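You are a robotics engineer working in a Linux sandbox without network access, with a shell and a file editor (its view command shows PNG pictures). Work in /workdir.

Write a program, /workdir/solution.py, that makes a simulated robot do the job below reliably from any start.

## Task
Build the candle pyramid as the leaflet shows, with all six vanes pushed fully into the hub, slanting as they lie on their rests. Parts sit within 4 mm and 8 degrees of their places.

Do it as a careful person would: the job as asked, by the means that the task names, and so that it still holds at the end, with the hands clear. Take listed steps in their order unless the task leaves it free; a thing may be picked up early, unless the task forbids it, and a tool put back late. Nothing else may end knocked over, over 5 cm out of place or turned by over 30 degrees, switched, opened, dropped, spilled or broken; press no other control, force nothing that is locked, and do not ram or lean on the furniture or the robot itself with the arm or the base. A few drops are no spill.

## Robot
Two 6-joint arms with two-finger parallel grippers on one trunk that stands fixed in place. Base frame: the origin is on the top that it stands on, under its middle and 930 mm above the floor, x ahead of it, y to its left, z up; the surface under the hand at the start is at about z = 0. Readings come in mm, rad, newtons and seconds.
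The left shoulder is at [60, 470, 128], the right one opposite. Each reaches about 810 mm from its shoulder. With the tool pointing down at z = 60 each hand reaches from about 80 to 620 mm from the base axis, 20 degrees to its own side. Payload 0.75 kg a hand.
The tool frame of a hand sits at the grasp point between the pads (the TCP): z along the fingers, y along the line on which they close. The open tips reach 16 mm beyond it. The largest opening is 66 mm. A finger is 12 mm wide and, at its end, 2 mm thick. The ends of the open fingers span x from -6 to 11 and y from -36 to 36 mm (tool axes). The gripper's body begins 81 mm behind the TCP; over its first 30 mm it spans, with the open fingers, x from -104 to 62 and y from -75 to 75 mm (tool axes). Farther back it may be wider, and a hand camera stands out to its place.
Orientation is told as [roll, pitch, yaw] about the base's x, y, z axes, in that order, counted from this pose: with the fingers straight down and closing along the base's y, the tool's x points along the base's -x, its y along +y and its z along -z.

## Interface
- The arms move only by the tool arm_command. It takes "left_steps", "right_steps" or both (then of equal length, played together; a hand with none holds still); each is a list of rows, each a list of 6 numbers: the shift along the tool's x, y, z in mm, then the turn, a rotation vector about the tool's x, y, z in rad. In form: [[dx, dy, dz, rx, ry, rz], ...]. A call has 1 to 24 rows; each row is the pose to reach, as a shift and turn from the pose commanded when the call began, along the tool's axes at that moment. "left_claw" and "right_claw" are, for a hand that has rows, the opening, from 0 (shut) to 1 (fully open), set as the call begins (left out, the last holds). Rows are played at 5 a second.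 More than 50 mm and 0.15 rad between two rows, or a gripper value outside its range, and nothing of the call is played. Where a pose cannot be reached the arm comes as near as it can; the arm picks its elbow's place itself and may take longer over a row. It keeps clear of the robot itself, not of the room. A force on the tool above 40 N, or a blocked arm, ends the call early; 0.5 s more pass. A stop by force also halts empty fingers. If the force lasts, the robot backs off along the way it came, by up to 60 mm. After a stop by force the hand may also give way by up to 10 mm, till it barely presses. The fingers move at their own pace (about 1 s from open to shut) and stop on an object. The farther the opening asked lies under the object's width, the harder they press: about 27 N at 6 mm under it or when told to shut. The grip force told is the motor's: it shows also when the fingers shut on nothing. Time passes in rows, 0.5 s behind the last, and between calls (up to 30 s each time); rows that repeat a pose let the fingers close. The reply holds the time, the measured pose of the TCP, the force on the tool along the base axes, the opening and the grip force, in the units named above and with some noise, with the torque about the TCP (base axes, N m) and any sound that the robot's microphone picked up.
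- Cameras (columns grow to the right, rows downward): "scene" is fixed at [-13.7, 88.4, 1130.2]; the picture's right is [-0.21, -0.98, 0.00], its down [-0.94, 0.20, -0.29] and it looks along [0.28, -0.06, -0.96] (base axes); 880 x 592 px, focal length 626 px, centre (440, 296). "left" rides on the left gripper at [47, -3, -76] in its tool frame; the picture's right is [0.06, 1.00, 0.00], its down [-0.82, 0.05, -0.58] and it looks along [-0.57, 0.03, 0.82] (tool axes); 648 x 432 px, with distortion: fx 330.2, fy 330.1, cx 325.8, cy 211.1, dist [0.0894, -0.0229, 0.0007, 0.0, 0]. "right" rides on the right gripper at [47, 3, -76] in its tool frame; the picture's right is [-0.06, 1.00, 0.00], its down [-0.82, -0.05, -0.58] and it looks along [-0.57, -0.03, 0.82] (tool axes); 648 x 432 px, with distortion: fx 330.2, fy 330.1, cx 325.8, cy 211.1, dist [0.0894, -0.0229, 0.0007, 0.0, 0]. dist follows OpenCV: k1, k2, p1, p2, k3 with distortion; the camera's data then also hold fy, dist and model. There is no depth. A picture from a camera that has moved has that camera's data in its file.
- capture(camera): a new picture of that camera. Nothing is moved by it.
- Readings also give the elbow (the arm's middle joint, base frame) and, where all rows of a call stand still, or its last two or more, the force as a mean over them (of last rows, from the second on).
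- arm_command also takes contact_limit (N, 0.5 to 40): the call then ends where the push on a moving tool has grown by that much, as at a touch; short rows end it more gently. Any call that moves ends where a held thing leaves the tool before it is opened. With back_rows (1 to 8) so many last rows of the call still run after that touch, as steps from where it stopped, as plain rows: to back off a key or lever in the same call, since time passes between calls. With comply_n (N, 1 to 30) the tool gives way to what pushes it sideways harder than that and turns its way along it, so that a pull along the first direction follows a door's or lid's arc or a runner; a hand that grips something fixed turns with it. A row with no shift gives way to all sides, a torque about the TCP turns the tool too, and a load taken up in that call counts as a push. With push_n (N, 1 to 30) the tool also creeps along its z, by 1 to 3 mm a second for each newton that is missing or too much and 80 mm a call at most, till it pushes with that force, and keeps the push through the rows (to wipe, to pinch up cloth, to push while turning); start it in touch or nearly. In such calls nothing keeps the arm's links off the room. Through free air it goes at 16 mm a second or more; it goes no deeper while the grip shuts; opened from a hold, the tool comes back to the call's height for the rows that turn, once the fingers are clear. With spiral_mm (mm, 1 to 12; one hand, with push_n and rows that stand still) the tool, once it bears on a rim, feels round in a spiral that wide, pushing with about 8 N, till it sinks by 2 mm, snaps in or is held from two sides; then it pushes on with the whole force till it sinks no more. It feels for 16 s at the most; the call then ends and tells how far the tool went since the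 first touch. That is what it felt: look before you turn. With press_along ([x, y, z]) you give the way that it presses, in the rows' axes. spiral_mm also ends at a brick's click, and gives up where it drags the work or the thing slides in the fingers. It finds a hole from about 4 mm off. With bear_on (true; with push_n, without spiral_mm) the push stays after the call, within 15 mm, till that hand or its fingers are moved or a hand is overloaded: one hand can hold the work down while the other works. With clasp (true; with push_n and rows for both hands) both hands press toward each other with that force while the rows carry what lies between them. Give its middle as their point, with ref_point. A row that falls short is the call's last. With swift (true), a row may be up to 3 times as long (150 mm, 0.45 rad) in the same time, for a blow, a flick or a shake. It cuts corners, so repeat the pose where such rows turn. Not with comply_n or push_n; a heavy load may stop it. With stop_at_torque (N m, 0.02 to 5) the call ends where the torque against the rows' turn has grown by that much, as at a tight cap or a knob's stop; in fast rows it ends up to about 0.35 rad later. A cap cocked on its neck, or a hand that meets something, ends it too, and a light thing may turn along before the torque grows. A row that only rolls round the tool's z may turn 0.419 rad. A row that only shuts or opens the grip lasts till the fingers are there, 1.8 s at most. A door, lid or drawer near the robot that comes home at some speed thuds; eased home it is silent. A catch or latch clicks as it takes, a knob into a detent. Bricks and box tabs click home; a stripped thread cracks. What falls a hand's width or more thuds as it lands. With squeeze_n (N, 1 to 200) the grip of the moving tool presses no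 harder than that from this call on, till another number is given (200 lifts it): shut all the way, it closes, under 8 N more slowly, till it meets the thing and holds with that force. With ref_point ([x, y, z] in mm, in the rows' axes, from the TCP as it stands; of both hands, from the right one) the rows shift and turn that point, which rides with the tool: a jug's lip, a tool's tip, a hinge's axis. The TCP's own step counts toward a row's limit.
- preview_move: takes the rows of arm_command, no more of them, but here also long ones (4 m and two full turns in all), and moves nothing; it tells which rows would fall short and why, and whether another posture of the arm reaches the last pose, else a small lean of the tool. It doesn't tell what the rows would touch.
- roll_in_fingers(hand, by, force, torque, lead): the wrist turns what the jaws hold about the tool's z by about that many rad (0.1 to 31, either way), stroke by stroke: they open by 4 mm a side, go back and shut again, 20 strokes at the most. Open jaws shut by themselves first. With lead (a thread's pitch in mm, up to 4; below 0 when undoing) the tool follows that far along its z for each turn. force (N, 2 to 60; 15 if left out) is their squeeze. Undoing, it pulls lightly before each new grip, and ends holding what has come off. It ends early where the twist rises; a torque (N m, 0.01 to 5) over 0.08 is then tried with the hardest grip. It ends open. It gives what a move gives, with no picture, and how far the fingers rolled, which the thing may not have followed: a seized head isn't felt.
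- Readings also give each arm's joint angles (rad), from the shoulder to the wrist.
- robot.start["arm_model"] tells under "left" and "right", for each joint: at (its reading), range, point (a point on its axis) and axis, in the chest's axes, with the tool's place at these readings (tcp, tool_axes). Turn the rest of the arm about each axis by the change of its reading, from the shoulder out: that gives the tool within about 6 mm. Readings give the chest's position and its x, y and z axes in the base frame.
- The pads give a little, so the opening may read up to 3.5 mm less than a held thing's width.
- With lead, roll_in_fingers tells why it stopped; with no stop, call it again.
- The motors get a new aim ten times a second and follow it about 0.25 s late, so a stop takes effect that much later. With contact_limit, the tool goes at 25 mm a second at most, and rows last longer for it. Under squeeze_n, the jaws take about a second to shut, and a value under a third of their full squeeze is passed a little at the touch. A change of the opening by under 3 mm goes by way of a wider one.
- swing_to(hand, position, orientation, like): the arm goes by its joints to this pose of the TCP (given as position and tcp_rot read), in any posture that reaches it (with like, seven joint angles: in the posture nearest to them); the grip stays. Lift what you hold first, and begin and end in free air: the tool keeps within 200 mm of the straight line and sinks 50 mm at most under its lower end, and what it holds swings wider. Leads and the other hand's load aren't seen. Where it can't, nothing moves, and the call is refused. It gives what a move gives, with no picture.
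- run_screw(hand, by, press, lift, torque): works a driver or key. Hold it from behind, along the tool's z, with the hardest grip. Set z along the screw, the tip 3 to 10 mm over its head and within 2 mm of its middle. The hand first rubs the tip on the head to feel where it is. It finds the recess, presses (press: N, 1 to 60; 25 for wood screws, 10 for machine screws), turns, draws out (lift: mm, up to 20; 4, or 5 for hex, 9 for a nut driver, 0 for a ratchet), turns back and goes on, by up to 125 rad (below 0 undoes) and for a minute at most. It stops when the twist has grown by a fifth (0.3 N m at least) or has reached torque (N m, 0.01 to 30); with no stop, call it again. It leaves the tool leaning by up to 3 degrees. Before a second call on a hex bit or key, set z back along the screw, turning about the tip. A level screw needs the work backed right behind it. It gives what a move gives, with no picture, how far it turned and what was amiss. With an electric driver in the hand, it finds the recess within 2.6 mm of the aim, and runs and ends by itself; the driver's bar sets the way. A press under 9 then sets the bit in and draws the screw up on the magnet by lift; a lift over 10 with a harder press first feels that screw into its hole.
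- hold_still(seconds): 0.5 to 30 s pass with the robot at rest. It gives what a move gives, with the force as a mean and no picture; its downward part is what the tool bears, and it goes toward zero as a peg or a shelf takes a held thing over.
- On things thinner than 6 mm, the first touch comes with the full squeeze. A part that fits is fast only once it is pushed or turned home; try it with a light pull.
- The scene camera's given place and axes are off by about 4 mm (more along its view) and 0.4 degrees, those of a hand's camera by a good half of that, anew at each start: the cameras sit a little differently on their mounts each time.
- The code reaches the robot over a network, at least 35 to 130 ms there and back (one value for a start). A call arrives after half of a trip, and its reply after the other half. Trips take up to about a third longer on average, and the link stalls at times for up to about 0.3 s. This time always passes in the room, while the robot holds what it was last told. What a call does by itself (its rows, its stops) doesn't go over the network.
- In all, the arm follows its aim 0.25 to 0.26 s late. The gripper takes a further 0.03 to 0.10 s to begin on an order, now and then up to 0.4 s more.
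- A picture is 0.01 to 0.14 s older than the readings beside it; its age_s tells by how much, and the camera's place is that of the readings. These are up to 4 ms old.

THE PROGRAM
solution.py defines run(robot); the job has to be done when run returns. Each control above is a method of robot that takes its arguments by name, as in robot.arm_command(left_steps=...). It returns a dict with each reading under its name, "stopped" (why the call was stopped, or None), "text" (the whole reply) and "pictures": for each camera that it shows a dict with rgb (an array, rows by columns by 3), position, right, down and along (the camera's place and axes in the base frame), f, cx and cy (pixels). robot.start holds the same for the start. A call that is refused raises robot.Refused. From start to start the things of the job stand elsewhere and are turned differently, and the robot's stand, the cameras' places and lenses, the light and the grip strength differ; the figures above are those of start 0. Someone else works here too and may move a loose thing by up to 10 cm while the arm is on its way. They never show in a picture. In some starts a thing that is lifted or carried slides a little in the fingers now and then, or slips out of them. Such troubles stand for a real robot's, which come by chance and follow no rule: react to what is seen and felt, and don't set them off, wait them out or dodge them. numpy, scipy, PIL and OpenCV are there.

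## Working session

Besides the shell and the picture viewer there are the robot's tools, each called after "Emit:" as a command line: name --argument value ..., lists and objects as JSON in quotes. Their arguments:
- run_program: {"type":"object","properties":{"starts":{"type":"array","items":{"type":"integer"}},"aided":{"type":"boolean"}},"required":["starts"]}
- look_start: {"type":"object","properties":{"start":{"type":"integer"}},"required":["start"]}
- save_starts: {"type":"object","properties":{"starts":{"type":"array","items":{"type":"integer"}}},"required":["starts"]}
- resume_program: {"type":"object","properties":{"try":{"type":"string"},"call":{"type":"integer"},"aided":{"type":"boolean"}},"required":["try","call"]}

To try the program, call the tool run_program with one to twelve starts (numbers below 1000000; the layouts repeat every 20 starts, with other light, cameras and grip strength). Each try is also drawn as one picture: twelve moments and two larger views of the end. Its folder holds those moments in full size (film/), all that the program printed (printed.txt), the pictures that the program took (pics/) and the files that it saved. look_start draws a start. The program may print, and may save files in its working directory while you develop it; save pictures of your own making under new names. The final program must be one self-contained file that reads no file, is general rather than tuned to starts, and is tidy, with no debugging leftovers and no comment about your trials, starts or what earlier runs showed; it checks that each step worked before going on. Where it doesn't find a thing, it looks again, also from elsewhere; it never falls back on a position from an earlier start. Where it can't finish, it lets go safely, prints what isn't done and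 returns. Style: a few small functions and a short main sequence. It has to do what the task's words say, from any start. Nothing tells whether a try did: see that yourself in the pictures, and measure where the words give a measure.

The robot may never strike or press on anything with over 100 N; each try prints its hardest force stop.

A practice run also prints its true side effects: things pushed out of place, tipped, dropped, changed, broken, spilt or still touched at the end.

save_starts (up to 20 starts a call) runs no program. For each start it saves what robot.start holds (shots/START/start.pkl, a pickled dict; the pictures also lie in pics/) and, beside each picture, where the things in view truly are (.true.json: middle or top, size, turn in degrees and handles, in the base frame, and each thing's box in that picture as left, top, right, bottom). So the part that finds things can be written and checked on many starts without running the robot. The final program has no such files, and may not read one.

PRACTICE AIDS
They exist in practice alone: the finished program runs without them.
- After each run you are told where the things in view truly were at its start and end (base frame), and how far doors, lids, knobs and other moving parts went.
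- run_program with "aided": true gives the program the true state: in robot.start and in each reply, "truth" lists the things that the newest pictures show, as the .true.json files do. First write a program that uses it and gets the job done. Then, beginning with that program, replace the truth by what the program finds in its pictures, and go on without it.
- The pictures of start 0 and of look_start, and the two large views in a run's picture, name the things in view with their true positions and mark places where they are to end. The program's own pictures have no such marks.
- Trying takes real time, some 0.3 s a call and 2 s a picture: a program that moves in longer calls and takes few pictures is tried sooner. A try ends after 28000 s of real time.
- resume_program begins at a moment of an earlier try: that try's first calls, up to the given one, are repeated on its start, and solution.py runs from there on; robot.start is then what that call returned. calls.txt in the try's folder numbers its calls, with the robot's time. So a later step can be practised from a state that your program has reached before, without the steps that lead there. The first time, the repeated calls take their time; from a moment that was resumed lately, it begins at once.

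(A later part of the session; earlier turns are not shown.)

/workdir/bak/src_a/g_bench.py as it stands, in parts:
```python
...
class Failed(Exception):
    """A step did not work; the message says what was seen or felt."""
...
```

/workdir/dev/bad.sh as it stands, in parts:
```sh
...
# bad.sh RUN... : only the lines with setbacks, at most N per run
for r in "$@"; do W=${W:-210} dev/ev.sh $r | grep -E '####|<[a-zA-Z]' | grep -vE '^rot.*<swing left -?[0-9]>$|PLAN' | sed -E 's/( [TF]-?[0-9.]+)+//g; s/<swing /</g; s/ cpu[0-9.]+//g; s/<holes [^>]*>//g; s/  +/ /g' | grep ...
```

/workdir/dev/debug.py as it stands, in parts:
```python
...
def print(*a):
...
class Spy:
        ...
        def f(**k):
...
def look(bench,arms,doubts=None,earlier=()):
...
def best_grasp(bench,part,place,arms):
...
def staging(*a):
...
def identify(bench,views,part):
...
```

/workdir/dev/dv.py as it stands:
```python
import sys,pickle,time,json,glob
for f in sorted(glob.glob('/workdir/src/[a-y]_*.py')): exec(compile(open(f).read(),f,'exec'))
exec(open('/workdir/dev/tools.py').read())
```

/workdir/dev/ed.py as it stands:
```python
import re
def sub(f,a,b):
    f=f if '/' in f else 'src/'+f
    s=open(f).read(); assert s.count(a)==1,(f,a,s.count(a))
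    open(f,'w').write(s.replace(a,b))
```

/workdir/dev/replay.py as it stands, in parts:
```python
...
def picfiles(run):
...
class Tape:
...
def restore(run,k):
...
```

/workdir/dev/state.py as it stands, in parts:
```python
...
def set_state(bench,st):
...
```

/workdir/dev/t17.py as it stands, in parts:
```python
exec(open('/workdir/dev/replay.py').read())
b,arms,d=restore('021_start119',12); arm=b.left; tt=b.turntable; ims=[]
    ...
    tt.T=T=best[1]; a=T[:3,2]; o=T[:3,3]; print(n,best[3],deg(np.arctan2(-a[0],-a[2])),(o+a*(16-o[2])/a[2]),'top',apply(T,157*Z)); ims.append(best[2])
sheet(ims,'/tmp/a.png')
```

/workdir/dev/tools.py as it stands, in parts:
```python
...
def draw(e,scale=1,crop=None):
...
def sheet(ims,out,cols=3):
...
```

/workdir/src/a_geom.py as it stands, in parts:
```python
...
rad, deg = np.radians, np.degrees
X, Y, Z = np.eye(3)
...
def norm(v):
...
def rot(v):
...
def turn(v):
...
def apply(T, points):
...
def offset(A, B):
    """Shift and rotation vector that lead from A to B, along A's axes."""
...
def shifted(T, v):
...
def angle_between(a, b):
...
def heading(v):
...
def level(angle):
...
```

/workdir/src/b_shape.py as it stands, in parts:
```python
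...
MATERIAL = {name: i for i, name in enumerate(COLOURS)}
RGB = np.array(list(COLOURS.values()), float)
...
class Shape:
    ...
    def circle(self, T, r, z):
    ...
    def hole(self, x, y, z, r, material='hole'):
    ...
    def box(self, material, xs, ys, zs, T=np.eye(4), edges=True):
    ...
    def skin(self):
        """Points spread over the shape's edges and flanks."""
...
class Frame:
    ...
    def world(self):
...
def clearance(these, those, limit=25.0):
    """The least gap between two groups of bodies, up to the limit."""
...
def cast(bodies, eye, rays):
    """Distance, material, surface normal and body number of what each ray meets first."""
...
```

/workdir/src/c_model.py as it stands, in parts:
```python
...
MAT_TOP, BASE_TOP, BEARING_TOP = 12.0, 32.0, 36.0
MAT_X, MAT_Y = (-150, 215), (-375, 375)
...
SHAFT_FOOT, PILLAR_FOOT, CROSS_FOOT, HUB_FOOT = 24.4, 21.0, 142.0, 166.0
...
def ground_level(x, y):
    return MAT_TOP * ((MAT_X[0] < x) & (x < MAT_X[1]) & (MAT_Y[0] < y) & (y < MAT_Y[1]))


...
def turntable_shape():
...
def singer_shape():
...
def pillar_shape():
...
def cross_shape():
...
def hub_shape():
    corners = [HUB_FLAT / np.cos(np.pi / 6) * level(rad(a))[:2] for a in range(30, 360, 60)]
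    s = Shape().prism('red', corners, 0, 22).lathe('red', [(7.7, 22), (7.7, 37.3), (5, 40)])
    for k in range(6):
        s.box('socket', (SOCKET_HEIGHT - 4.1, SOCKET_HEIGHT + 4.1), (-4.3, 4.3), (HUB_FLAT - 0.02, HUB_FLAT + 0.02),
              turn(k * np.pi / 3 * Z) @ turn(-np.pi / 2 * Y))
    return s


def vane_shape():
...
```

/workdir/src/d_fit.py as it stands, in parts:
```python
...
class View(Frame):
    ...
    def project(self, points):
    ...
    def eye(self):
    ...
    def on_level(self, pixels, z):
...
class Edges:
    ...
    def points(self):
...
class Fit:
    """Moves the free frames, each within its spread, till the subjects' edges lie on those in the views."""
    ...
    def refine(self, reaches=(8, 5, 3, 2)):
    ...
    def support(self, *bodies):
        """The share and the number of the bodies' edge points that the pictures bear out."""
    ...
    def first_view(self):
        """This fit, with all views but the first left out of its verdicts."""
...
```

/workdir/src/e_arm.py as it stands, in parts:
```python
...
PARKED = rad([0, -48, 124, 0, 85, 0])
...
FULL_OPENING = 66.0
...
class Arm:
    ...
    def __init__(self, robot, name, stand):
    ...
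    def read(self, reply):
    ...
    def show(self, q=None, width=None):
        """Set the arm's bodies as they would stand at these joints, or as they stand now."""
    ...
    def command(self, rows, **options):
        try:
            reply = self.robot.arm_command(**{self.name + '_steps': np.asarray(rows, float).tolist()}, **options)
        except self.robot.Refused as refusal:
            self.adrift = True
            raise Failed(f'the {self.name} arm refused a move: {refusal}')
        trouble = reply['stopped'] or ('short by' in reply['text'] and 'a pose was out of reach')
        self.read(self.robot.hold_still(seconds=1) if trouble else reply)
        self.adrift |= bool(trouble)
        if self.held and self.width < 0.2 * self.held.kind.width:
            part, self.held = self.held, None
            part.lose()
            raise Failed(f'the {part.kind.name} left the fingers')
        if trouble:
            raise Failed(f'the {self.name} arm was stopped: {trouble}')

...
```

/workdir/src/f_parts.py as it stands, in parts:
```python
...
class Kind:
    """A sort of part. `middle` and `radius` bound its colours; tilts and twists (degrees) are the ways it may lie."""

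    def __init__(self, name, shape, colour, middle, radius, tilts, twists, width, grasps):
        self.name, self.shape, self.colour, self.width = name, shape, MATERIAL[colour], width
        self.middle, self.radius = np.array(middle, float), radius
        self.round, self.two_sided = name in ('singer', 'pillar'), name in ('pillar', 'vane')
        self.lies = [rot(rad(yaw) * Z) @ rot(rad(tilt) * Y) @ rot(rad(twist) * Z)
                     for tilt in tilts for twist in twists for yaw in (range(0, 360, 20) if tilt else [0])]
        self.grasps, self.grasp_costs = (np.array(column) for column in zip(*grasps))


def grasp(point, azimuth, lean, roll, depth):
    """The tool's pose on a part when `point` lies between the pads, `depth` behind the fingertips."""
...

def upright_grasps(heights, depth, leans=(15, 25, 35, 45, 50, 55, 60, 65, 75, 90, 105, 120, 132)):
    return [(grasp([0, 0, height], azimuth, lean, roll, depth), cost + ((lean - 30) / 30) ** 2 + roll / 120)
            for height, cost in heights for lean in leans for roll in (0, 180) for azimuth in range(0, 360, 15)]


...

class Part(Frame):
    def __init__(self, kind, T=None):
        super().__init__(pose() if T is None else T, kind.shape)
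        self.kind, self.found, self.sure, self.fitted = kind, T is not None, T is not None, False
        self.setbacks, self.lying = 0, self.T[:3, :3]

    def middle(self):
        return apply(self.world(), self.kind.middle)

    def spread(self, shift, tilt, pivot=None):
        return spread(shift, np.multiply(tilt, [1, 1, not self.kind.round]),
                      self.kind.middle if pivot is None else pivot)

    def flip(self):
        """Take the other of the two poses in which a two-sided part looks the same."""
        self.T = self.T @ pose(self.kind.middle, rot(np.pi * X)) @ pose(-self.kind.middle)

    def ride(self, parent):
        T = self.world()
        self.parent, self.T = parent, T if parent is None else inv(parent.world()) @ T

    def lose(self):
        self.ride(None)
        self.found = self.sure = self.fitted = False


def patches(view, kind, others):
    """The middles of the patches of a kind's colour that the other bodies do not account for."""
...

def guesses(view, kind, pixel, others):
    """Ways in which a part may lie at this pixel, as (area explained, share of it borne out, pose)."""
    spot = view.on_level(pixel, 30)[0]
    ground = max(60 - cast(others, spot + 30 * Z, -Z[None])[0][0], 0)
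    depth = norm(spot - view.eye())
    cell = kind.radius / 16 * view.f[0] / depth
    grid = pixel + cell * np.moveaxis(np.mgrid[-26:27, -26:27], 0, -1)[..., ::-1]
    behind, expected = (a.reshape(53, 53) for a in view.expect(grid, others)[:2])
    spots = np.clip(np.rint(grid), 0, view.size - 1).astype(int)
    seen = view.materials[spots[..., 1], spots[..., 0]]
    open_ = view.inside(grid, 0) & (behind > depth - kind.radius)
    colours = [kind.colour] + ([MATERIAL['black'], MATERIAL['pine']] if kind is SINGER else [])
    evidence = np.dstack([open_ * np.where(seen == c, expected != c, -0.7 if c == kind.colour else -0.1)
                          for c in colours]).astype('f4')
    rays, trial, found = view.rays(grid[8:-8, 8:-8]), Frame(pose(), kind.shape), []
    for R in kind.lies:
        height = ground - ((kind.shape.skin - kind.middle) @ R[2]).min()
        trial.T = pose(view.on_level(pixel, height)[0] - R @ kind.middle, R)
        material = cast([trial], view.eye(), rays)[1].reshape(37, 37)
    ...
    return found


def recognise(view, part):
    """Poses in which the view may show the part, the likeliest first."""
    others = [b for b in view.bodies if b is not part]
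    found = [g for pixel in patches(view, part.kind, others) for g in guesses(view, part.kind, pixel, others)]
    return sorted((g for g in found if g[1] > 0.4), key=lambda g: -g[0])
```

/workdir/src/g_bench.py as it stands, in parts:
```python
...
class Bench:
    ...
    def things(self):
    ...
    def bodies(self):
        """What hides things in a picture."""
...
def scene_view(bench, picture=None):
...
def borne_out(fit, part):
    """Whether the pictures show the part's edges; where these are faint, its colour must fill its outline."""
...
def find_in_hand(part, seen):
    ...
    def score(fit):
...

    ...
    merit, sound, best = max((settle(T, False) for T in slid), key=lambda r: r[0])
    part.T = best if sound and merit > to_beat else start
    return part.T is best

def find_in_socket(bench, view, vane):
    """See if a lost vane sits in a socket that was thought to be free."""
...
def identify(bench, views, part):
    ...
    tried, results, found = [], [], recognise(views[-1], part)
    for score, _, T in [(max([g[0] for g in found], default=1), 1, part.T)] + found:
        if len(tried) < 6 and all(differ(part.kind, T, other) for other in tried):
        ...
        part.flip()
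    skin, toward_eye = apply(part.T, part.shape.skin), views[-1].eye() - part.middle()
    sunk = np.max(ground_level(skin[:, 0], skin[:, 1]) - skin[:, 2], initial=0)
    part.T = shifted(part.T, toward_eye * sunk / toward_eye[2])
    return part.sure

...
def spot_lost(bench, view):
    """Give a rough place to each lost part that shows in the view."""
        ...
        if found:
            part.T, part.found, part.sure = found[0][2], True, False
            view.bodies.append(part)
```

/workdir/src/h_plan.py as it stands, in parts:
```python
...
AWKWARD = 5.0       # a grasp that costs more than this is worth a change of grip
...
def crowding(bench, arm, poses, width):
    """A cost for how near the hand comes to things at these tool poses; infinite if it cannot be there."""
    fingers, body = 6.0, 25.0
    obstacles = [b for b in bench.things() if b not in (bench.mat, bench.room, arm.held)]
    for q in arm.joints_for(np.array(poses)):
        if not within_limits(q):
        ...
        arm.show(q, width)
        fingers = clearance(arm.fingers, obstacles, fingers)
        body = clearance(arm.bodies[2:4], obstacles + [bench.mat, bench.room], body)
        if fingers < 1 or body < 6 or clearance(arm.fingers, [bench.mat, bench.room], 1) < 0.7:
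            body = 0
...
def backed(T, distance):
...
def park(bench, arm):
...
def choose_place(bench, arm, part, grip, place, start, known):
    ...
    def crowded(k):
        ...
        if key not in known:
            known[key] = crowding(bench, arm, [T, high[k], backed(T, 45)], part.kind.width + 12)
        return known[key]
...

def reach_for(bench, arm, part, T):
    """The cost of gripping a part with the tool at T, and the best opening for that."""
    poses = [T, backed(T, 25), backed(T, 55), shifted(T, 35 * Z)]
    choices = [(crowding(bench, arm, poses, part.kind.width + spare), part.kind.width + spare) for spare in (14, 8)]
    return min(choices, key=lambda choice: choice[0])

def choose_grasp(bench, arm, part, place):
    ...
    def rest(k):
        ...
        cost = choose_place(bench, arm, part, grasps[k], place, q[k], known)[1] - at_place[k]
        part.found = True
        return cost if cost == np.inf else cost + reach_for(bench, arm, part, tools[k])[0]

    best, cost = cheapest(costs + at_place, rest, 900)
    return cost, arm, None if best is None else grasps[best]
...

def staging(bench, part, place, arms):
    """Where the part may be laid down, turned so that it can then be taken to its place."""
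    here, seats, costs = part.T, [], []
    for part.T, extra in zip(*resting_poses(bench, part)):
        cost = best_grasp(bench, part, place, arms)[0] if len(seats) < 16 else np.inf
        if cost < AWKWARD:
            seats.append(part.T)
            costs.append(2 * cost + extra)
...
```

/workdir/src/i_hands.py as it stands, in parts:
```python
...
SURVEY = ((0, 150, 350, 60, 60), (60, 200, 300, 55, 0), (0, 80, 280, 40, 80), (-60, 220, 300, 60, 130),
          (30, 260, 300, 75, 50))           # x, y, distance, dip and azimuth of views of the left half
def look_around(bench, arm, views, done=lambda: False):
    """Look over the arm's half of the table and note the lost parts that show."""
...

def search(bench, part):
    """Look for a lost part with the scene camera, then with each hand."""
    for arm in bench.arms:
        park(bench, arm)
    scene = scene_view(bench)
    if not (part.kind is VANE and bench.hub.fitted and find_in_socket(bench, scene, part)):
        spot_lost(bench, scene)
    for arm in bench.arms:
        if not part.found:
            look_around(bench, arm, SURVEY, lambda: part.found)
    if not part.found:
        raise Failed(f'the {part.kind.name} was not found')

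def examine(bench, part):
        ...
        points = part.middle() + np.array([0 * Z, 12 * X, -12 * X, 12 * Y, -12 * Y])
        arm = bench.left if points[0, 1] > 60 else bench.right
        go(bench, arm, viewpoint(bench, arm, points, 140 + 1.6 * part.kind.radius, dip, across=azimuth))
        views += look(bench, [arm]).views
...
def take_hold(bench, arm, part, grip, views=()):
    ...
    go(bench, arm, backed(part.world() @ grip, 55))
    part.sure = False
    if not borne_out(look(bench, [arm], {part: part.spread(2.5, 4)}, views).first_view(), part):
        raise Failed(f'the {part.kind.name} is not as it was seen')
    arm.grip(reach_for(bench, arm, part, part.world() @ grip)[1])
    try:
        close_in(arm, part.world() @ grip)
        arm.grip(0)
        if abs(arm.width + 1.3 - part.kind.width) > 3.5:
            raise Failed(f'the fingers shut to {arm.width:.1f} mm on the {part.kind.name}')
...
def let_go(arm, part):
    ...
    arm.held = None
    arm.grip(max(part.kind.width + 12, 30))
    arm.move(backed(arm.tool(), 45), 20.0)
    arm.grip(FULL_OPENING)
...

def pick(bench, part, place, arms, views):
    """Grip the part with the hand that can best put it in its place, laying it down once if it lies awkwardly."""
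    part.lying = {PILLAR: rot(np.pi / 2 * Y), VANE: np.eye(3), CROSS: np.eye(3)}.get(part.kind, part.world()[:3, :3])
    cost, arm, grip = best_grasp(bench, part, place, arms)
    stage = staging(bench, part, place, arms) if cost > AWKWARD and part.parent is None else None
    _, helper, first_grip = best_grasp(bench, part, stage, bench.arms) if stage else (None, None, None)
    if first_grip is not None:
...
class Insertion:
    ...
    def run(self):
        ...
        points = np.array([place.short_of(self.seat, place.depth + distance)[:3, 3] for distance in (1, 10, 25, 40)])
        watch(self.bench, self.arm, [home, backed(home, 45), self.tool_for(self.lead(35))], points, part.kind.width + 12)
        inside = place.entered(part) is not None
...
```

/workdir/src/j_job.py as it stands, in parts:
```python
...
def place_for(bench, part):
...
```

```bash
cd /workdir; export OMP_NUM_THREADS=1; cat > dev/t18.py <<'E'
exec(open('/workdir/dev/replay.py').read())
ims=[]
for run,S,pi in eval(sys.argv[1]):
    run='021_start%d'%run
    pf=picfiles(run); c=min(c for c in pf if c>S and pf[c].endswith('scene'))
    b=Bench(Tape(run,c-1)); set_state(b,pickle.load(open(f'runs/{run}/S{S:04d}.pkl','rb')))
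    for a in b.arms: a.q=PARKED; a.width=66; a.show()
    v=scene_view(b); part=b.parts[pi]; part.found=False; v.bodies=b.bodies(); found=recognise(v,part)
    im=v.rgb.astype('u1').copy(); shown=[]
    for s,sh,T in found:
        m=apply(T,part.kind.middle)
        if all(norm(m-o)>40 for o in shown):
            shown.append(m); print(run,len(shown),'%.0f %.2f'%(s,sh),m.round(0),'tilt%.0f'%angle_between(T[:3,2],Z))
            for p in v.project(apply(T,part.shape.skin[::3])): cv2.circle(im,tuple(p.astype(int).tolist()),0,(0,255,255),-1)
            cv2.putText(im,str(len(shown)),tuple(v.project(m).astype(int).tolist()),0,.6,(0,0,255),2)
    ims.append(im[60:500]); 
    if len(sys.argv)>2: ims.append(RGB[v.materials].astype('u1')[60:500])
sheet(ims,'/tmp/a.png',2)
E
python3 dev/t18.py "[(118,231,5),(107,252,6),(104,272,8)]" 1
```

```text
021_start118 1 141 0.95 [ 246. -566.   24.] tilt75
021_start118 2 73 0.65 [ 213. -541.   24.] tilt75
021_start118 3 72 0.51 [ 212. -504.   66.] tilt0
021_start118 4 39 0.58 [-73. 131.  78.] tilt0
021_start107 1 87 0.76 [ 217. -410.   36.] tilt75
021_start107 2 86 0.62 [ 217. -469.   22.] tilt90
021_start107 3 74 0.52 [ 193. -362.   36.] tilt75
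021_start104 1 81 0.51 [ 242. -586.   24.] tilt75
021_start104 2 78 0.75 [106. 312.  78.] tilt0
021_start104 3 77 0.57 [130. 336.  36.] tilt75
```

View /tmp/a.png

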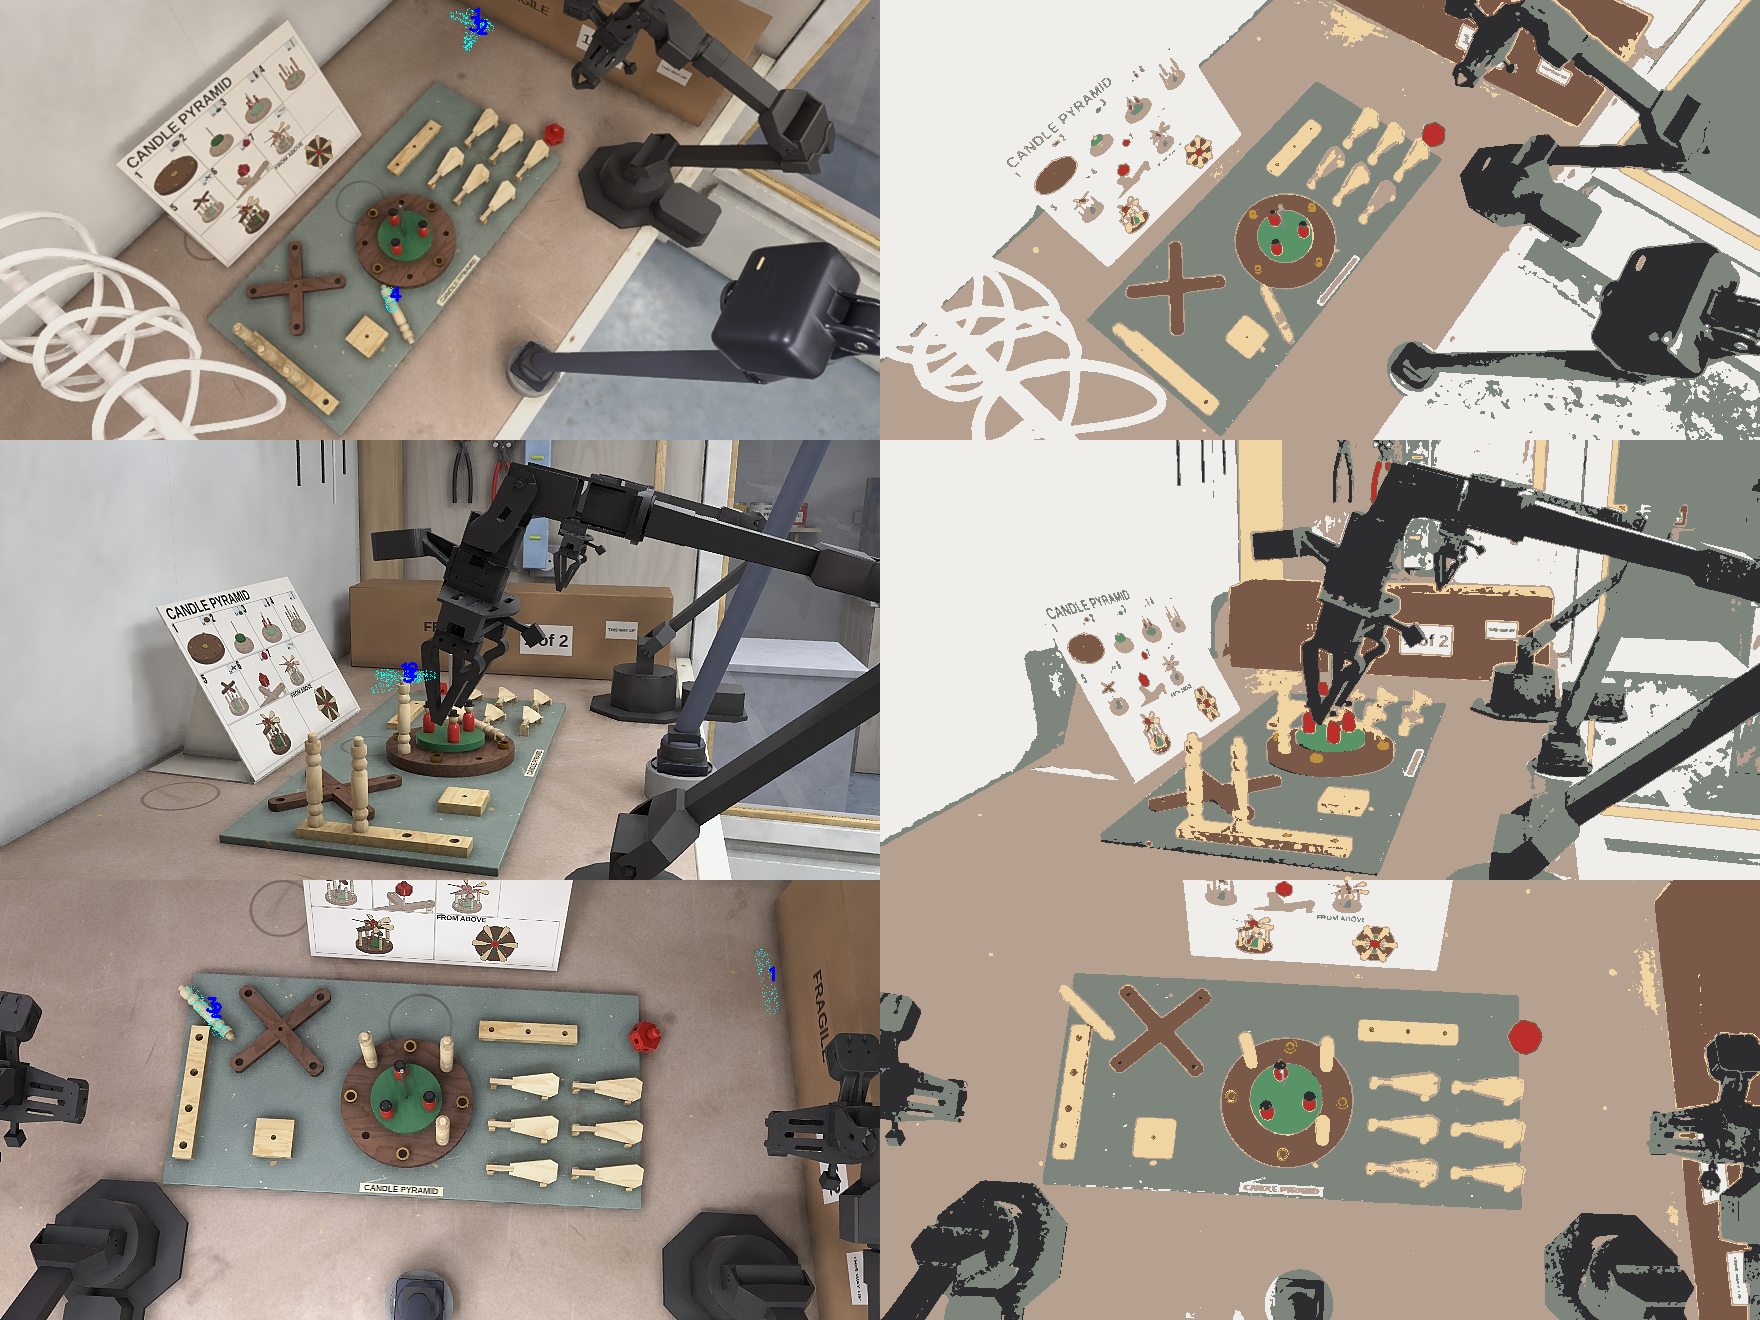

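```bash
cd /workdir; export OMP_NUM_THREADS=1; for rk in 101:vane 102:vane 104:vane 116:cross; do r=${rk%:*}; echo "## $r"; awk "/DROP ${rk#*:}/{f=1} f" runs/021_start$r/log.txt | grep -E 'DROP|identify|grasp|gripped|Setback|look|staging|== state' | sed -E 's/cpu[0-9.]+//; s/marks [^|]*//; s/ [lr] [0-9.]+mm [0-9.]+d//g' | cut -c1-130 | head -15; done; grep -l 'DROP vane' runs/021*/log.txt | tr '\n' ' '
```

```text
## 101
swing DROP vane [ -51. -133.  179.]
Setback: the vane left the fingers
== state before vane 11 call 526 t874
 look115 c531 t884 
 identify vane True [ -68.5 -146.    19. ] tilt32.3 yaw-10.5 
 grasp vane right [ -68.5 -146.    19. ] tilt32.3 yaw-10.5 None cost inf 
 staging 16 
 grasp vane left [ -68.5 -146.    19. ] tilt32.3 yaw-10.5 None cost inf 
Setback: no grasp for the vane
== state before vane 11 call 531 t884
 look116 c533 t892 
 identify vane True [ -68.8 -146.5   20.3] tilt30.9 yaw-10.1 
 grasp vane right [ -68.8 -146.5   20.3] tilt30.9 yaw-10.1 None cost inf 
 staging 16 
 grasp vane left [ -68.8 -146.5   20.3] tilt30.9 yaw-10.1 None cost inf 
## 102
swing DROP vane [ -15. -132.  150.]
Setback: the vane left the fingers
== state before vane 10 call 458 t656
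 look103 c463 t664 
 look104 c465 t668 
 look105 c467 t673 
 look106 c469 t675 
 look107 c471 t678 
 look108 c474 t684 
 look109 c477 t691 
 identify vane True [ -2.3 -56.4  28.8] tilt19.1 yaw-106.2 
 grasp vane right [ -2.3 -56.4  28.8] tilt19.1 yaw-106.2 None cost inf 
 staging 16 
 grasp vane left [ -2.3 -56.4  28.8] tilt19.1 yaw-106.2 None cost inf 
Setback: no grasp for the vane
## 104
swing DROP vane [ -63. -209.  146.]
Setback: the vane left the fingers
== state before vane 15 call 669 t947
== state before vane 10 call 672 t952
 look155 c677 t960 
 identify vane True [ -48.  -147.3   16.4] tilt5.1 yaw-102.8 
 grasp vane right [ -48.  -147.3   16.4] tilt5.1 yaw-102.8 None cost inf 
 staging 16 
 grasp vane left [ -48.  -147.3   16.4] tilt5.1 yaw-102.8 None cost inf 
Setback: no grasp for the vane
== state before vane 10 call 677 t960
 look156 c679 t971 
 identify vane True [ -48.2 -147.5   17.1] tilt3.6 yaw-102.9 
 grasp vane right [ -48.2 -147.5   17.1] tilt3.6 yaw-102.9 az120 lean3 up cost 9.1 
 staging 16 
## 116
swing DROP cross [ 54.  52. 216.]
Setback: the cross left the fingers
== state before cross 9 call 323 t444
 look79 c328 t452 
 look80 c330 t456 
 look81 c332 t459 
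 look82 c334 t463 
 look83 c336 t466 
 look84 c339 t472 
 look85 c341 t476 
 look86 c343 t478 
 look87 c345 t483 
 look88 c347 t488 
Setback: the cross was not found
== state before cross 9 call 348 t491
runs/021_start101/log.txt runs/021_start102/log.txt runs/021_start104/log.txt runs/021_start119/log.txt 
```

```bash
cd /workdir; export OMP_NUM_THREADS=1; python3 - <<'E'
import cv2,numpy as np
ims=[cv2.imread(f'runs/021_start{r}/L{k:03d}.jpg')[:,:648] for r,k in ((101,115),(102,109),(104,155),(116,79),(114,90),(101,46))]
cv2.imwrite('/tmp/a.png',np.vstack([np.hstack(ims[:3]),np.hstack(ims[3:])]))
E
```

```text
(no output)
```

View /tmp/a.png

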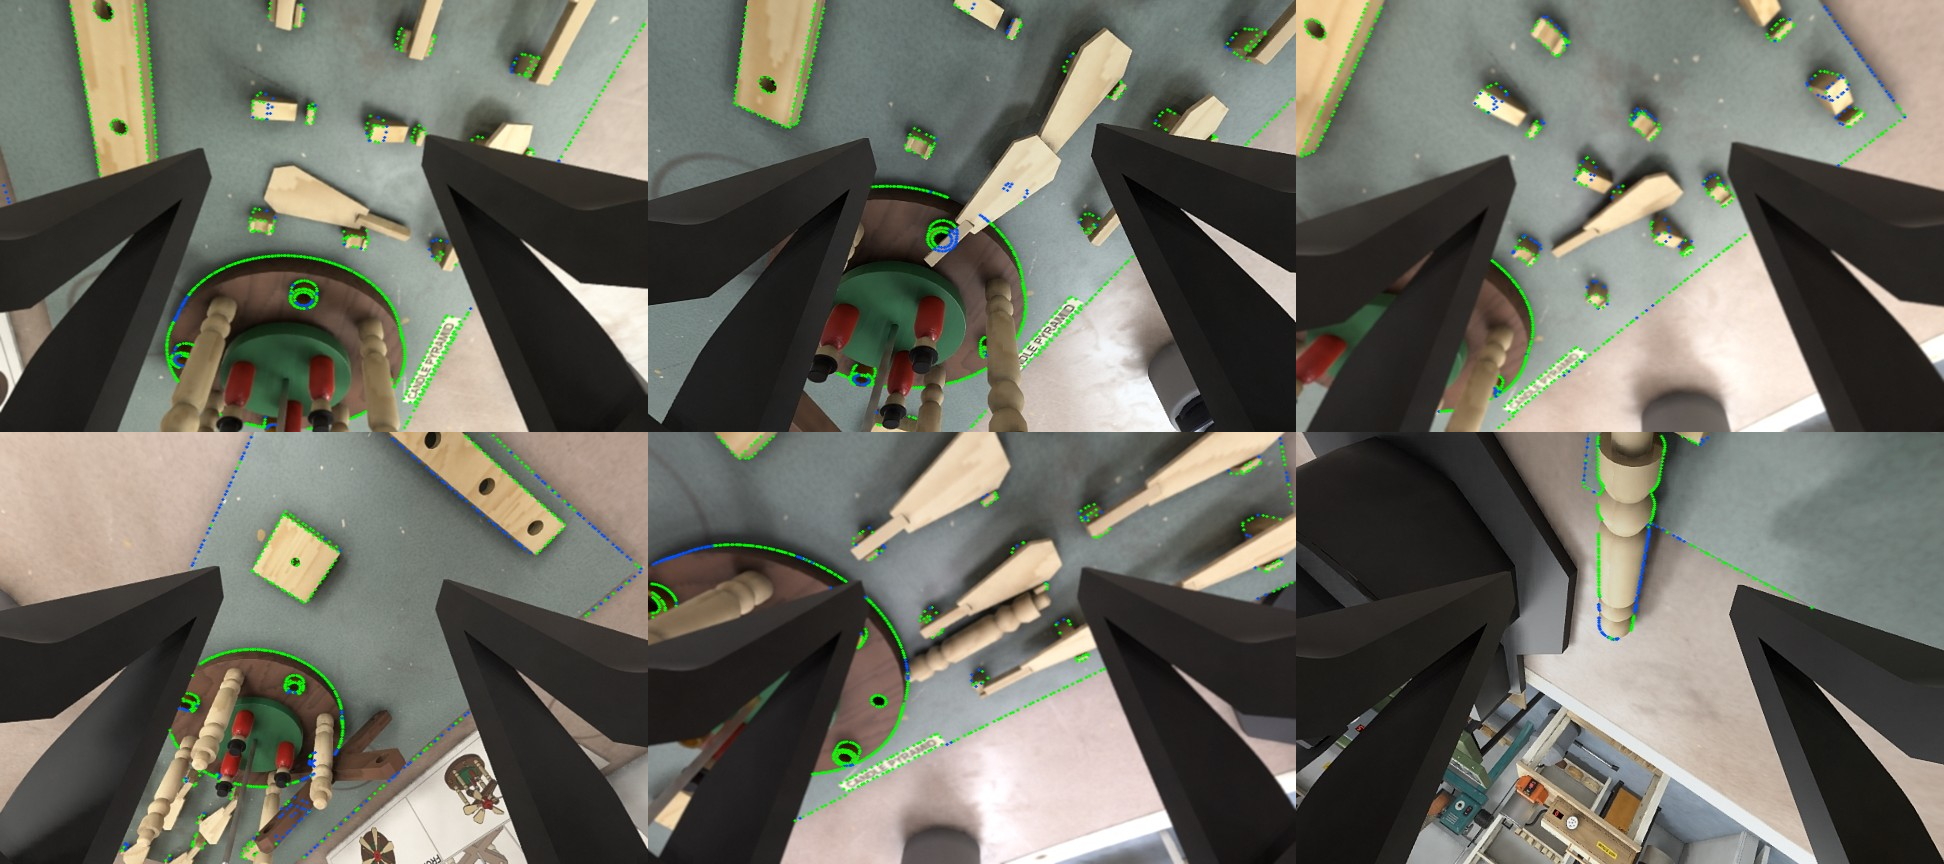

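```bash
cd /workdir; export OMP_NUM_THREADS=1; python3 - <<'E'
exec(open('dev/ed.py').read())
# model
sub('c_model.py',"""    for k in range(6):
        s.box('socket',""","""    s.hole(0, 0, 0, 3.2, 'socket')
    for k in range(6):
        s.box('socket',""")
# parts
sub('f_parts.py',"""    def __init__(self, name, shape, colour, middle, radius, tilts, twists, width, grasps):
        self.name, self.shape, self.colour, self.width = name, shape, MATERIAL[colour], width
""","""    def __init__(self, name, shape, colour, middle, radius, tilts, twists, grasps):
        self.name, self.shape, self.colour = name, shape, MATERIAL[colour]
""")
sub('f_parts.py',"""        self.grasps, self.grasp_costs = (np.array(column) for column in zip(*grasps))
""","""        self.grasps, self.widths, self.grasp_costs = (np.array(column) for column in zip(*grasps))

    def width(self, grip):
        \"\"\"How wide the part is between the fingers with the tool at this pose on it.\"\"\"
        return self.widths[np.linalg.norm(self.grasps[:, :3, 3] - grip[:3, 3], axis=1).argmin()]
""")
s=open('src/f_parts.py').read()
a=s.index('def upright_grasps'); b=s.index('class Part(Frame)')
s=s[:a]+'''def axis_grasps(width, holds, leans=(15, 25, 35, 45, 50, 55, 60, 65, 75, 90, 105, 120, 132), azimuths=range(0, 360, 15)):
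    """Grasps across a part's axis with their widths and costs; a hold is a height, a depth and a cost."""
    return [(grasp([0, 0, height], azimuth, lean, roll, depth), width, cost + ((lean - 30) / 30) ** 2 + roll / 120)
            for height, depth, cost in holds for lean in leans for roll in (0, 180) for azimuth in azimuths]


TURNTABLE = Kind('turntable', turntable_shape(), 'green', [0, 0, 20], 57, (0, 13, 26, 112), [0],
                 axis_grasps(6, [(115, 6, 0), (140, 6, 0.5), (62, 6, 2)]))
SINGER = Kind('singer', singer_shape(), 'red', [0, 0, 24], 36, (0, 70, 90), [0], axis_grasps(20, [(25, 6, 0)]))
PILLAR = Kind('pillar', pillar_shape(), 'pine', [0, 0, 66], 66, (0, 75, 90), [0],
              axis_grasps(20, [(78, 9, 0), (116, 9, 0.7), (68, 4, 0.8), (114, 3, 1.5)]))
CROSS = Kind('cross', cross_shape(), 'walnut', [0, 0, 6], 100, (0, 12, 40, 65), range(0, 90, 15),
             [(grasp(-out * level(rad(azimuth)) + 8 * Z, azimuth, lean, 0, 4), 26, ((lean - 35) / 30) ** 2 + out / 100)
              for azimuth in range(0, 360, 90) for lean in range(-45, 60, 5) for out in (32, 45, 70)])
HUB = Kind('hub', hub_shape(), 'red', [0, 0, 14], 29, (0, 24, 90, 135, 160), (0, 20, 40),
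           axis_grasps(15.4, [(31, 4.5, 0)], (0, 15, 25, 35, 45, 60, 75))
           + axis_grasps(44, [(11, 7, 4)], range(0, 180, 15), range(30, 360, 60)))
VANE = Kind('vane', vane_shape(), 'pine', [64, 0, 0], 64, (0, 30, 150), (90, -90),
            [(turn(rad(twist) * X) @ grasp([out, 0, 0], 180, lean, roll, 2.5 if twist else 5), 8,
              ((lean - 20) / 15) ** 2 + roll / 90 + abs(twist) / 6 + abs(out - 24) / 4)
             for lean in range(-40, 55, 5) for roll in (0, 180) for twist in (0, -15, 15, -30, 30) for out in (24, 16, 7)])


'''+s[b:]
open('src/f_parts.py','w').write(s)
sub('f_parts.py',"""        self.setbacks, self.lying = 0, self.T[:3, :3]
""","""        self.setbacks, self.lying = 0, self.T[:3, :3]
        self.last_place, self.blanks = None, []         # where it last truly was, and where it was sought in vain
""")
sub('f_parts.py',"""    def lose(self):
        self.ride(None)
""","""    def unsink(self, eye):
        \"\"\"Bring the part along the line of sight till it is no longer below the ground.\"\"\"
        skin, toward_eye = apply(self.T, self.shape.skin), eye - self.middle()
        sunk = np.max(ground_level(skin[:, 0], skin[:, 1]) - skin[:, 2], initial=0)
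        self.T = shifted(self.T, toward_eye * sunk / toward_eye[2])

    def lose(self):
        self.ride(None)
""")
sub('f_parts.py',"""def guesses(view, kind, pixel, others):
    \"\"\"Ways in which a part may lie at this pixel, as (area explained, share of it borne out, pose).\"\"\"
    spot = view.on_level(pixel, 30)[0]
    ground = max(60 - cast(others, spot + 30 * Z, -Z[None])[0][0], 0)
    depth""","""def guesses(view, kind, pixel, others, storey):
    \"\"\"Ways in which a part may lie at this pixel and about this high, as (area explained, share borne out, pose).\"\"\"
    spot = view.on_level(pixel, storey)[0]
    ground = max(storey + 30 - cast(others, spot + 30 * Z, -Z[None])[0][0], 0)
    if not storey - 35 < ground < view.eye()[2] - 60:
        return []
    depth""")
sub('f_parts.py',"""    \"\"\"Poses in which the view may show the part, the likeliest first.\"\"\"
    others = [b for b in view.bodies if b is not part]
    found = [g for pixel in patches(view, part.kind, others) for g in guesses(view, part.kind, pixel, others)]
    return sorted((g for g in found if g[1] > 0.4), key=lambda g: -g[0])
""","""    \"\"\"Scores and poses in which the view may show the part, on the table or on the roof, the likeliest first.\"\"\"
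    others, found = [b for b in view.bodies if b is not part], []
    for pixel, storey in itertools.product(patches(view, part.kind, others), (30, HUB_FOOT)):
        for area, share, T in guesses(view, part.kind, pixel, others, storey):
            spot = apply(T, part.kind.middle)[:2]
            away = 0 if part.last_place is None else norm(spot - part.last_place[:2])
            if share > 0.4 and all(norm(spot - blank[:2]) > 70 for blank in part.blanks):
                found.append((area / (1 + (away / 300) ** 2), T))
    return sorted(found, key=lambda guess: -guess[0])
""")
sub('g_bench.py',"for score, _, T in [(max([g[0] for g in found], default=1), 1, part.T)] + found:","for score, T in [(found[0][0] if found else 1, part.T)] + found:")
sub('g_bench.py',"""    skin, toward_eye = apply(part.T, part.shape.skin), views[-1].eye() - part.middle()
    sunk = np.max(ground_level(skin[:, 0], skin[:, 1]) - skin[:, 2], initial=0)
    part.T = shifted(part.T, toward_eye * sunk / toward_eye[2])
""","""    part.unsink(views[-1].eye())
""")
sub('g_bench.py',"found[0][2], True, False","found[0][1], True, False")
sub('g_bench.py',"""    part.T = best if sound and merit > to_beat else start
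""","""    moved = norm(apply(best, part.kind.middle) - apply(start, part.kind.middle))
    part.T = best if sound and merit > to_beat and (moved > 2 or norm(offset(start, best)[3:]) > rad(4)) else start
""")
sub('e_arm.py',"""self.width < 0.2 * self.held.kind.width:
            part, self.held = self.held, None
""","""self.width < 1.2:
            part, self.held = self.held, None
            part.last_place = part.middle()
""")
# planning
sub('h_plan.py',"""        fingers = clearance(arm.fingers, obstacles, fingers)
""","""        fingers = clearance(arm.fingers, obstacles, min(fingers, 1.5 * clearance(arm.fingers, ground, 4)))
""")
sub('h_plan.py',"""    fingers, body = 6.0, 25.0
    obstacles = [b for b in bench.things() if b not in (bench.mat, bench.room, arm.held)]
""","""    fingers, body, ground = 6.0, 25.0, [bench.mat, bench.room]
    obstacles = [b for b in bench.things() if b not in (*ground, arm.held)]
""")
sub('h_plan.py',"obstacles + [bench.mat, bench.room], body)","obstacles + ground, body)")
sub('h_plan.py',"if fingers < 1 or body < 6 or clearance(arm.fingers, [bench.mat, bench.room], 1) < 0.7:","if fingers < 1 or body < 6:")
sub('h_plan.py',"backed(T, 45)], part.kind.width + 12)","backed(T, 45)], part.kind.width(grip) + 12)")
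sub('h_plan.py',"""def reach_for(bench, arm, part, T):
    \"\"\"The cost of gripping a part with the tool at T, and the best opening for that.\"\"\"
    poses = [T, backed(T, 25), backed(T, 55), shifted(T, 35 * Z)]
    choices = [(crowding(bench, arm, poses, part.kind.width + spare), part.kind.width + spare) for spare in (14, 8)]
""","""def reach_for(bench, arm, part, grip):
    \"\"\"The cost of taking a part with this grip, and the best opening for that.\"\"\"
    T, width = part.world() @ grip, part.kind.width(grip)
    poses = [T, backed(T, 25), backed(T, 55), shifted(T, 35 * Z)]
    choices = [(crowding(bench, arm, poses, width + spare), width + spare) for spare in (14, 8)]
""")
sub('h_plan.py',"reach_for(bench, arm, part, tools[k])[0]","reach_for(bench, arm, part, grasps[k])[0]")
sub('h_plan.py',"""def staging(bench, part, place, arms):
    \"\"\"Where the part may be laid down, turned so that it can then be taken to its place.\"\"\"
""","""def staging(bench, part, place, arms, limit):
    \"\"\"Where the part may be laid down, turned so that taking it to its place then costs less than the limit.\"\"\"
""")
sub('h_plan.py',"        if cost < AWKWARD:\n            seats","        if cost < limit:\n            seats")
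# hands
sub('i_hands.py',"""    \"\"\"Look for a lost part with the scene camera, then with each hand.\"\"\"
    for arm in bench.arms:
        park(bench, arm)
    scene = scene_view(bench)
    if not (part.kind is VANE and bench.hub.fitted and find_in_socket(bench, scene, part)):
        spot_lost(bench, scene)
    for arm in bench.arms:
        if not part.found:
            look_around(bench, arm, SURVEY, lambda: part.found)
    if not part.found:
        raise""","""    \"\"\"Look for a lost part: round its last place, then with the scene camera, then all over with each hand.\"\"\"
    for arm in bench.arms:
        park(bench, arm)
    if part.kind is VANE and bench.hub.fitted and find_in_socket(bench, scene_view(bench), part):
        return
    if part.last_place is not None:
        x, y, _ = part.last_place
        arm = nearer_arm(bench, part.last_place)
        look_around(bench, arm, [(x, y * arm.side, 330, 70, 90), (x, y * arm.side, 330, 50, 0)], lambda: part.found)
    if not part.found:
        spot_lost(bench, scene_view(bench))
    for arm in bench.arms:
        if not part.found:
            look_around(bench, arm, SURVEY, lambda: part.found)
    if not part.found:
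        part.blanks.clear()
        raise""")
sub('i_hands.py',"""def search(bench, part):""","""def nearer_arm(bench, point):
    return bench.left if point[1] > 60 else bench.right


def search(bench, part):""")
sub('i_hands.py',"        arm = bench.left if points[0, 1] > 60 else bench.right\n","        arm = nearer_arm(bench, points[0])\n")
sub('i_hands.py',"""        part.found = True
    part.lose()
""","""        part.found = True
    part.blanks.append(points[0])
    part.lose()
""")
sub('i_hands.py',"""    part.sure = False
    if not borne_out(look(bench, [arm], {part: part.spread(2.5, 4)}, views).first_view(), part):
        raise Failed(f'the {part.kind.name} is not as it was seen')
    arm.grip(reach_for(bench, arm, part, part.world() @ grip)[1])
""","""    part.sure, part.last_place, part.blanks = False, part.middle(), []
    fit = look(bench, [arm], {part: part.spread(2.5, 4)}, views).first_view()
    if not borne_out(fit, part):
        raise Failed(f'the {part.kind.name} is not as it was seen')
    if part.parent is None:
        part.unsink(fit.views[0].eye())
    arm.grip(reach_for(bench, arm, part, grip)[1])
""")
sub('i_hands.py',"part.kind.width) > 3.5:","part.kind.width(grip)) > 3.5:")
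sub('i_hands.py',"    arm.grip(max(part.kind.width + 12, 30))\n","    arm.grip(np.clip(arm.width + 13, 30, FULL_OPENING))\n")
sub('i_hands.py',"""    part.lying = {PILLAR: rot(np.pi / 2 * Y), VANE: np.eye(3), CROSS: np.eye(3)}.get(part.kind, part.world()[:3, :3])
    cost, arm, grip = best_grasp(bench, part, place, arms)
    stage = staging(bench, part, place, arms) if cost > AWKWARD and part.parent is None else None
""","""    part.lying = handy_lie(part)
    cost, arm, grip = best_grasp(bench, part, place, arms)
    limit = np.clip(cost - 3, AWKWARD, 2 * AWKWARD)
    stage = staging(bench, part, place, arms, limit) if cost > AWKWARD and part.parent is None else None
""")
sub('i_hands.py',"""def pick(bench""","""def handy_lie(part):
    \"\"\"How the part had best be laid down: a hub that is upside down is first turned on its side.\"\"\"
    R = part.world()[:3, :3]
    if part.kind is PILLAR or part.kind is HUB and R[2, 2] < -0.3:
        return rot(np.pi / 2 * Y)
    return np.eye(3) if part.kind in (VANE, CROSS) else R


def pick(bench""")
sub('i_hands.py',"points, part.kind.width + 12)","points, self.arm.width + 13)")
E
grep -n "kind.width" src/*.py dev/debug.py dev/x_drop.py dev/fake.py dev/plan.py dev/t15.py; cat dev/plan.py | head -40; cat dev/dry.sh
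```

```text
src/h_plan.py:202:            known[key] = crowding(bench, arm, [T, high[k], backed(T, 45)], part.kind.width(grip) + 12)
src/h_plan.py:218:    T, width = part.world() @ grip, part.kind.width(grip)
src/i_hands.py:88:        if abs(arm.width + 1.3 - part.kind.width(grip)) > 3.5:
dev/x_drop.py:12:    arm.grip(p.kind.width+10)
dev/fake.py:44:                    if G(p)<5: w=p.kind.width-1.5; a.held=p; p.ride(a.hand)
"Offline: grasp planning on the true layouts."
import sys,os,glob
src=''.join(open(f).read() for f in sorted(glob.glob('/workdir/src/[a-y]_*.py')))+open('/workdir/dev/tools.py').read(); exec(compile(src,'solution.py','exec'))
class R0:
    def __init__(s,st): s.start=st
def true_bench(s):
    st=pickle.load(open(f'/workdir/shots/{s}/start.pkl','rb')); b=Bench(R0(st)); b.stand.T=pose(-np.r_[BC[s],0]); tr={}
    for c in ('scene','left','right'):
        for t in json.load(open(f'/workdir/shots/{s}/pics/000_{c}.true.json'))['things']: tr[t['name'],tuple(t['centre'])]=t
    for name,ps in (('green turntable',[b.turntable]),('vane hub',[b.hub]),('carol singer',b.singers)):
        for p,t in zip(ps,[t for t in tr.values() if t['name']==name]):
            R=rot(rad(t['yaw'])*Z)@rot(rad(t['tilt'])*Y); p.T=pose(np.array(t['centre'])-np.r_[BC[s],0]-R@(sum(p.kind.shape.bounds)/2),R); p.found=p.sure=True
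    for a in b.arms: a.q=PARKED.copy(); a.show()
    return b
def desc(T): return 'az%.0f lean%.0f %s'%(deg(heading(T[:3,2])),angle_between(T[:3,2],-Z),'up' if T[2,0]>0 else 'dn')
def seat(b,p,place,k):
    p.parent=None; p.T=place.poses[k]; p.fitted=True; p.ride(place.holder)
if __name__=='__main__':
  for s in map(int,sys.argv[1:]):
    b=true_bench(s); out=f'{s}:'
    for p in [b.turntable,*sorted(b.singers,key=lambda p:p.T[2,2])]+([*b.pillars,b.cross,b.hub,*b.vanes] if os.environ.get('ALL') else []):
        if not p.found: continue
        place=place_for(b,p); t=time.time()
        arms=[b.right] if p.kind is VANE else b.arms; c,a,g=best_grasp(b,p,place,arms)
        if c>AWKWARD:
            p.lying=p.T[:3,:3]; t1=time.time(); sp=staging(b,p,place,arms); t2=time.time(); c1,a,g=best_grasp(b,p,sp,b.arms); out+=f' [STAGE {c:.1f} n{len(sp.seats)} c{c1:.1f} t{t1-t:.0f},{t2-t1:.0f},{time.time()-t2:.0f}'
            if g is not None:
                G=p.world()@g; p.found=False; k,_=choose_place(b,a,p,g,sp,a.joints_for(G),{}); p.found=True; p.T=sp.poses[k]; out+=f' {desc(G)} to {p.middle().round()}]'
                c,a,g=best_grasp(b,p,place,arms)
        if g is None: k=0; out+=f' | {p.kind.name[:3]} NONE {p.middle().round()}'
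        else:
            G=p.world()@g; p.found=False; k,_=choose_place(b,a,p,g,place,a.joints_for(G),{}); p.found=True
            out+=f' | {p.kind.name[:3]} {a.name[0]} {c:.1f}'+(f' ({desc(G)}>{desc(place.poses[k]@g)})' if p.kind in (SINGER,HUB,TURNTABLE) else '')
        seat(b,p,place,k)
        if p.kind is VANE:
            f=free_seats(b.hub,SOCKETS,b.vanes)
            if f: b.hub.T=turn(min([turn_to_face(b,(b.hub.world()@T)[:3,0]) for T in f],key=lambda a:abs(a-.2))*Z)@b.hub.T
    print(out,flush=True)
#!/bin/sh
# dry.sh SECONDS START : dry run of solution.py on the stand-in
cd /workdir; mkdir -p runs/fake$2; OMP_NUM_THREADS=1 timeout $1 python3 -u dev/fk.py $2 > runs/fake$2/printed.txt 2>&1; cp /tmp/fake$2/log.txt runs/fake$2/; dev/ev.sh fake$2; tail -4 runs/fake$2/printed.txt | cut -c1-200
```

```bash
cd /workdir; export OMP_NUM_THREADS=1; python3 - <<'E'
exec(open('dev/ed.py').read())
sub('c_model.py',"""    return MAT_TOP * ((MAT_X[0] < x) & (x < MAT_X[1]) & (MAT_Y[0] < y) & (y < MAT_Y[1]))
""","""    \"\"\"The height of the mat where a point is well over it, and else that of the table.\"\"\"
    return MAT_TOP * ((MAT_X[0] + 4 < x) & (x < MAT_X[1] - 4) & (MAT_Y[0] + 4 < y) & (y < MAT_Y[1] - 4))
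""")
E
sed -i 's/p.kind.width+10/min(arm.width+12,66)/' dev/x_drop.py; sed -i 's/w=p.kind.width-1.5/w=p.kind.width(inv(p.world())@a.hand.T)-1.5/' dev/fake.py
sed -i 's/staging(b,p,place,arms)/staging(b,p,place,arms,5)/' dev/plan.py
cat > dev/t19.py <<'E'
"recognise + identify + plan on a saved hand look: list of (start, look, part index)"
exec(open('/workdir/dev/replay.py').read())
def desc(T): return 'az%.0f lean%.0f %s'%(deg(heading(T[:3,2])),angle_between(T[:3,2],-Z),'up' if T[2,0]>0 else 'dn')
ims=[]
for run,k,pi in eval(sys.argv[1]):
    run='021_start%d'%run if isinstance(run,int) else run
    b,arms,d=restore(run,k); part=b.parts[pi]; was=part.found
    v=look(b,arms[:1]).views[0]; t=time.time()
    if not was:
        found=recognise(v,part); print(run,'recognised',[(int(s),apply(T,part.kind.middle).round()) for s,T in found[:1]])
        if found: part.T=found[0][1]
    ok=identify(b,[v],part); f=Fit([v],[part],{part:part.spread(.01,.01)}).refine((2,))
    print(run,k,part.kind.name,ok,part.middle().round(),'tilt%.0f'%angle_between(part.T[:3,2],Z),'%.2f/%d'%f.support(part),'%.1fs'%(time.time()-t)); ims.append(draw(f.edges[0]))
    if len(sys.argv)>2 and ok:
        t=time.time(); place=place_for(b,part); arms=[b.right] if part.kind is VANE else b.arms; part.lying=handy_lie(part)
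        c,a,g=best_grasp(b,part,place,arms); print('   direct %.1f'%c,g is not None and desc(part.world()@g),end=' ')
        if c>AWKWARD:
            st=staging(b,part,place,arms,np.clip(c-3,5,10)); print('stage',st and len(st.seats),end=' ')
            if st: c,a,g=best_grasp(b,part,st,b.arms); print('%.1f'%c,g is not None and (a.name,desc(part.world()@g),part.kind.width(g)),end=' ')
        print('%.0fs'%(time.time()-t),flush=True)
sheet(ims,'/tmp/a.png',3)
E
python3 dev/t19.py "[(109,93,1),(109,95,1),(110,105,1),(110,106,1),(111,86,1),(111,88,1),(116,79,9),(116,80,9),(116,81,9)]"
```

```text
021_start109 93 hub True [ -90. -189.   39.] tilt19 0.49/94 0.8s
021_start109 95 hub True [ -89. -188.   38.] tilt18 0.52/106 0.7s
021_start110 105 hub True [ 25. -70.  62.] tilt22 0.60/82 0.8s
021_start110 106 hub True [ 25. -71.  59.] tilt160 0.83/144 0.8s
021_start111 86 hub True [-208. -126.   24.] tilt29 0.14/21 0.7s
021_start111 88 hub True [-172. -100.   26.] tilt39 0.70/118 0.7s
021_start116 recognised [(153, array([83., 55., 83.]))]
021_start116 79 cross True [74. 56. 93.] tilt65 0.95/238 2.2s
021_start116 recognised []
021_start116 80 cross False [ 54.  50. 217.] tilt7 0.00/0 1.8s
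021_start116 recognised [(78, array([135.,  32.,  75.]))]
021_start116 81 cross True [109.  52.  89.] tilt56 0.34/85 1.0s
```

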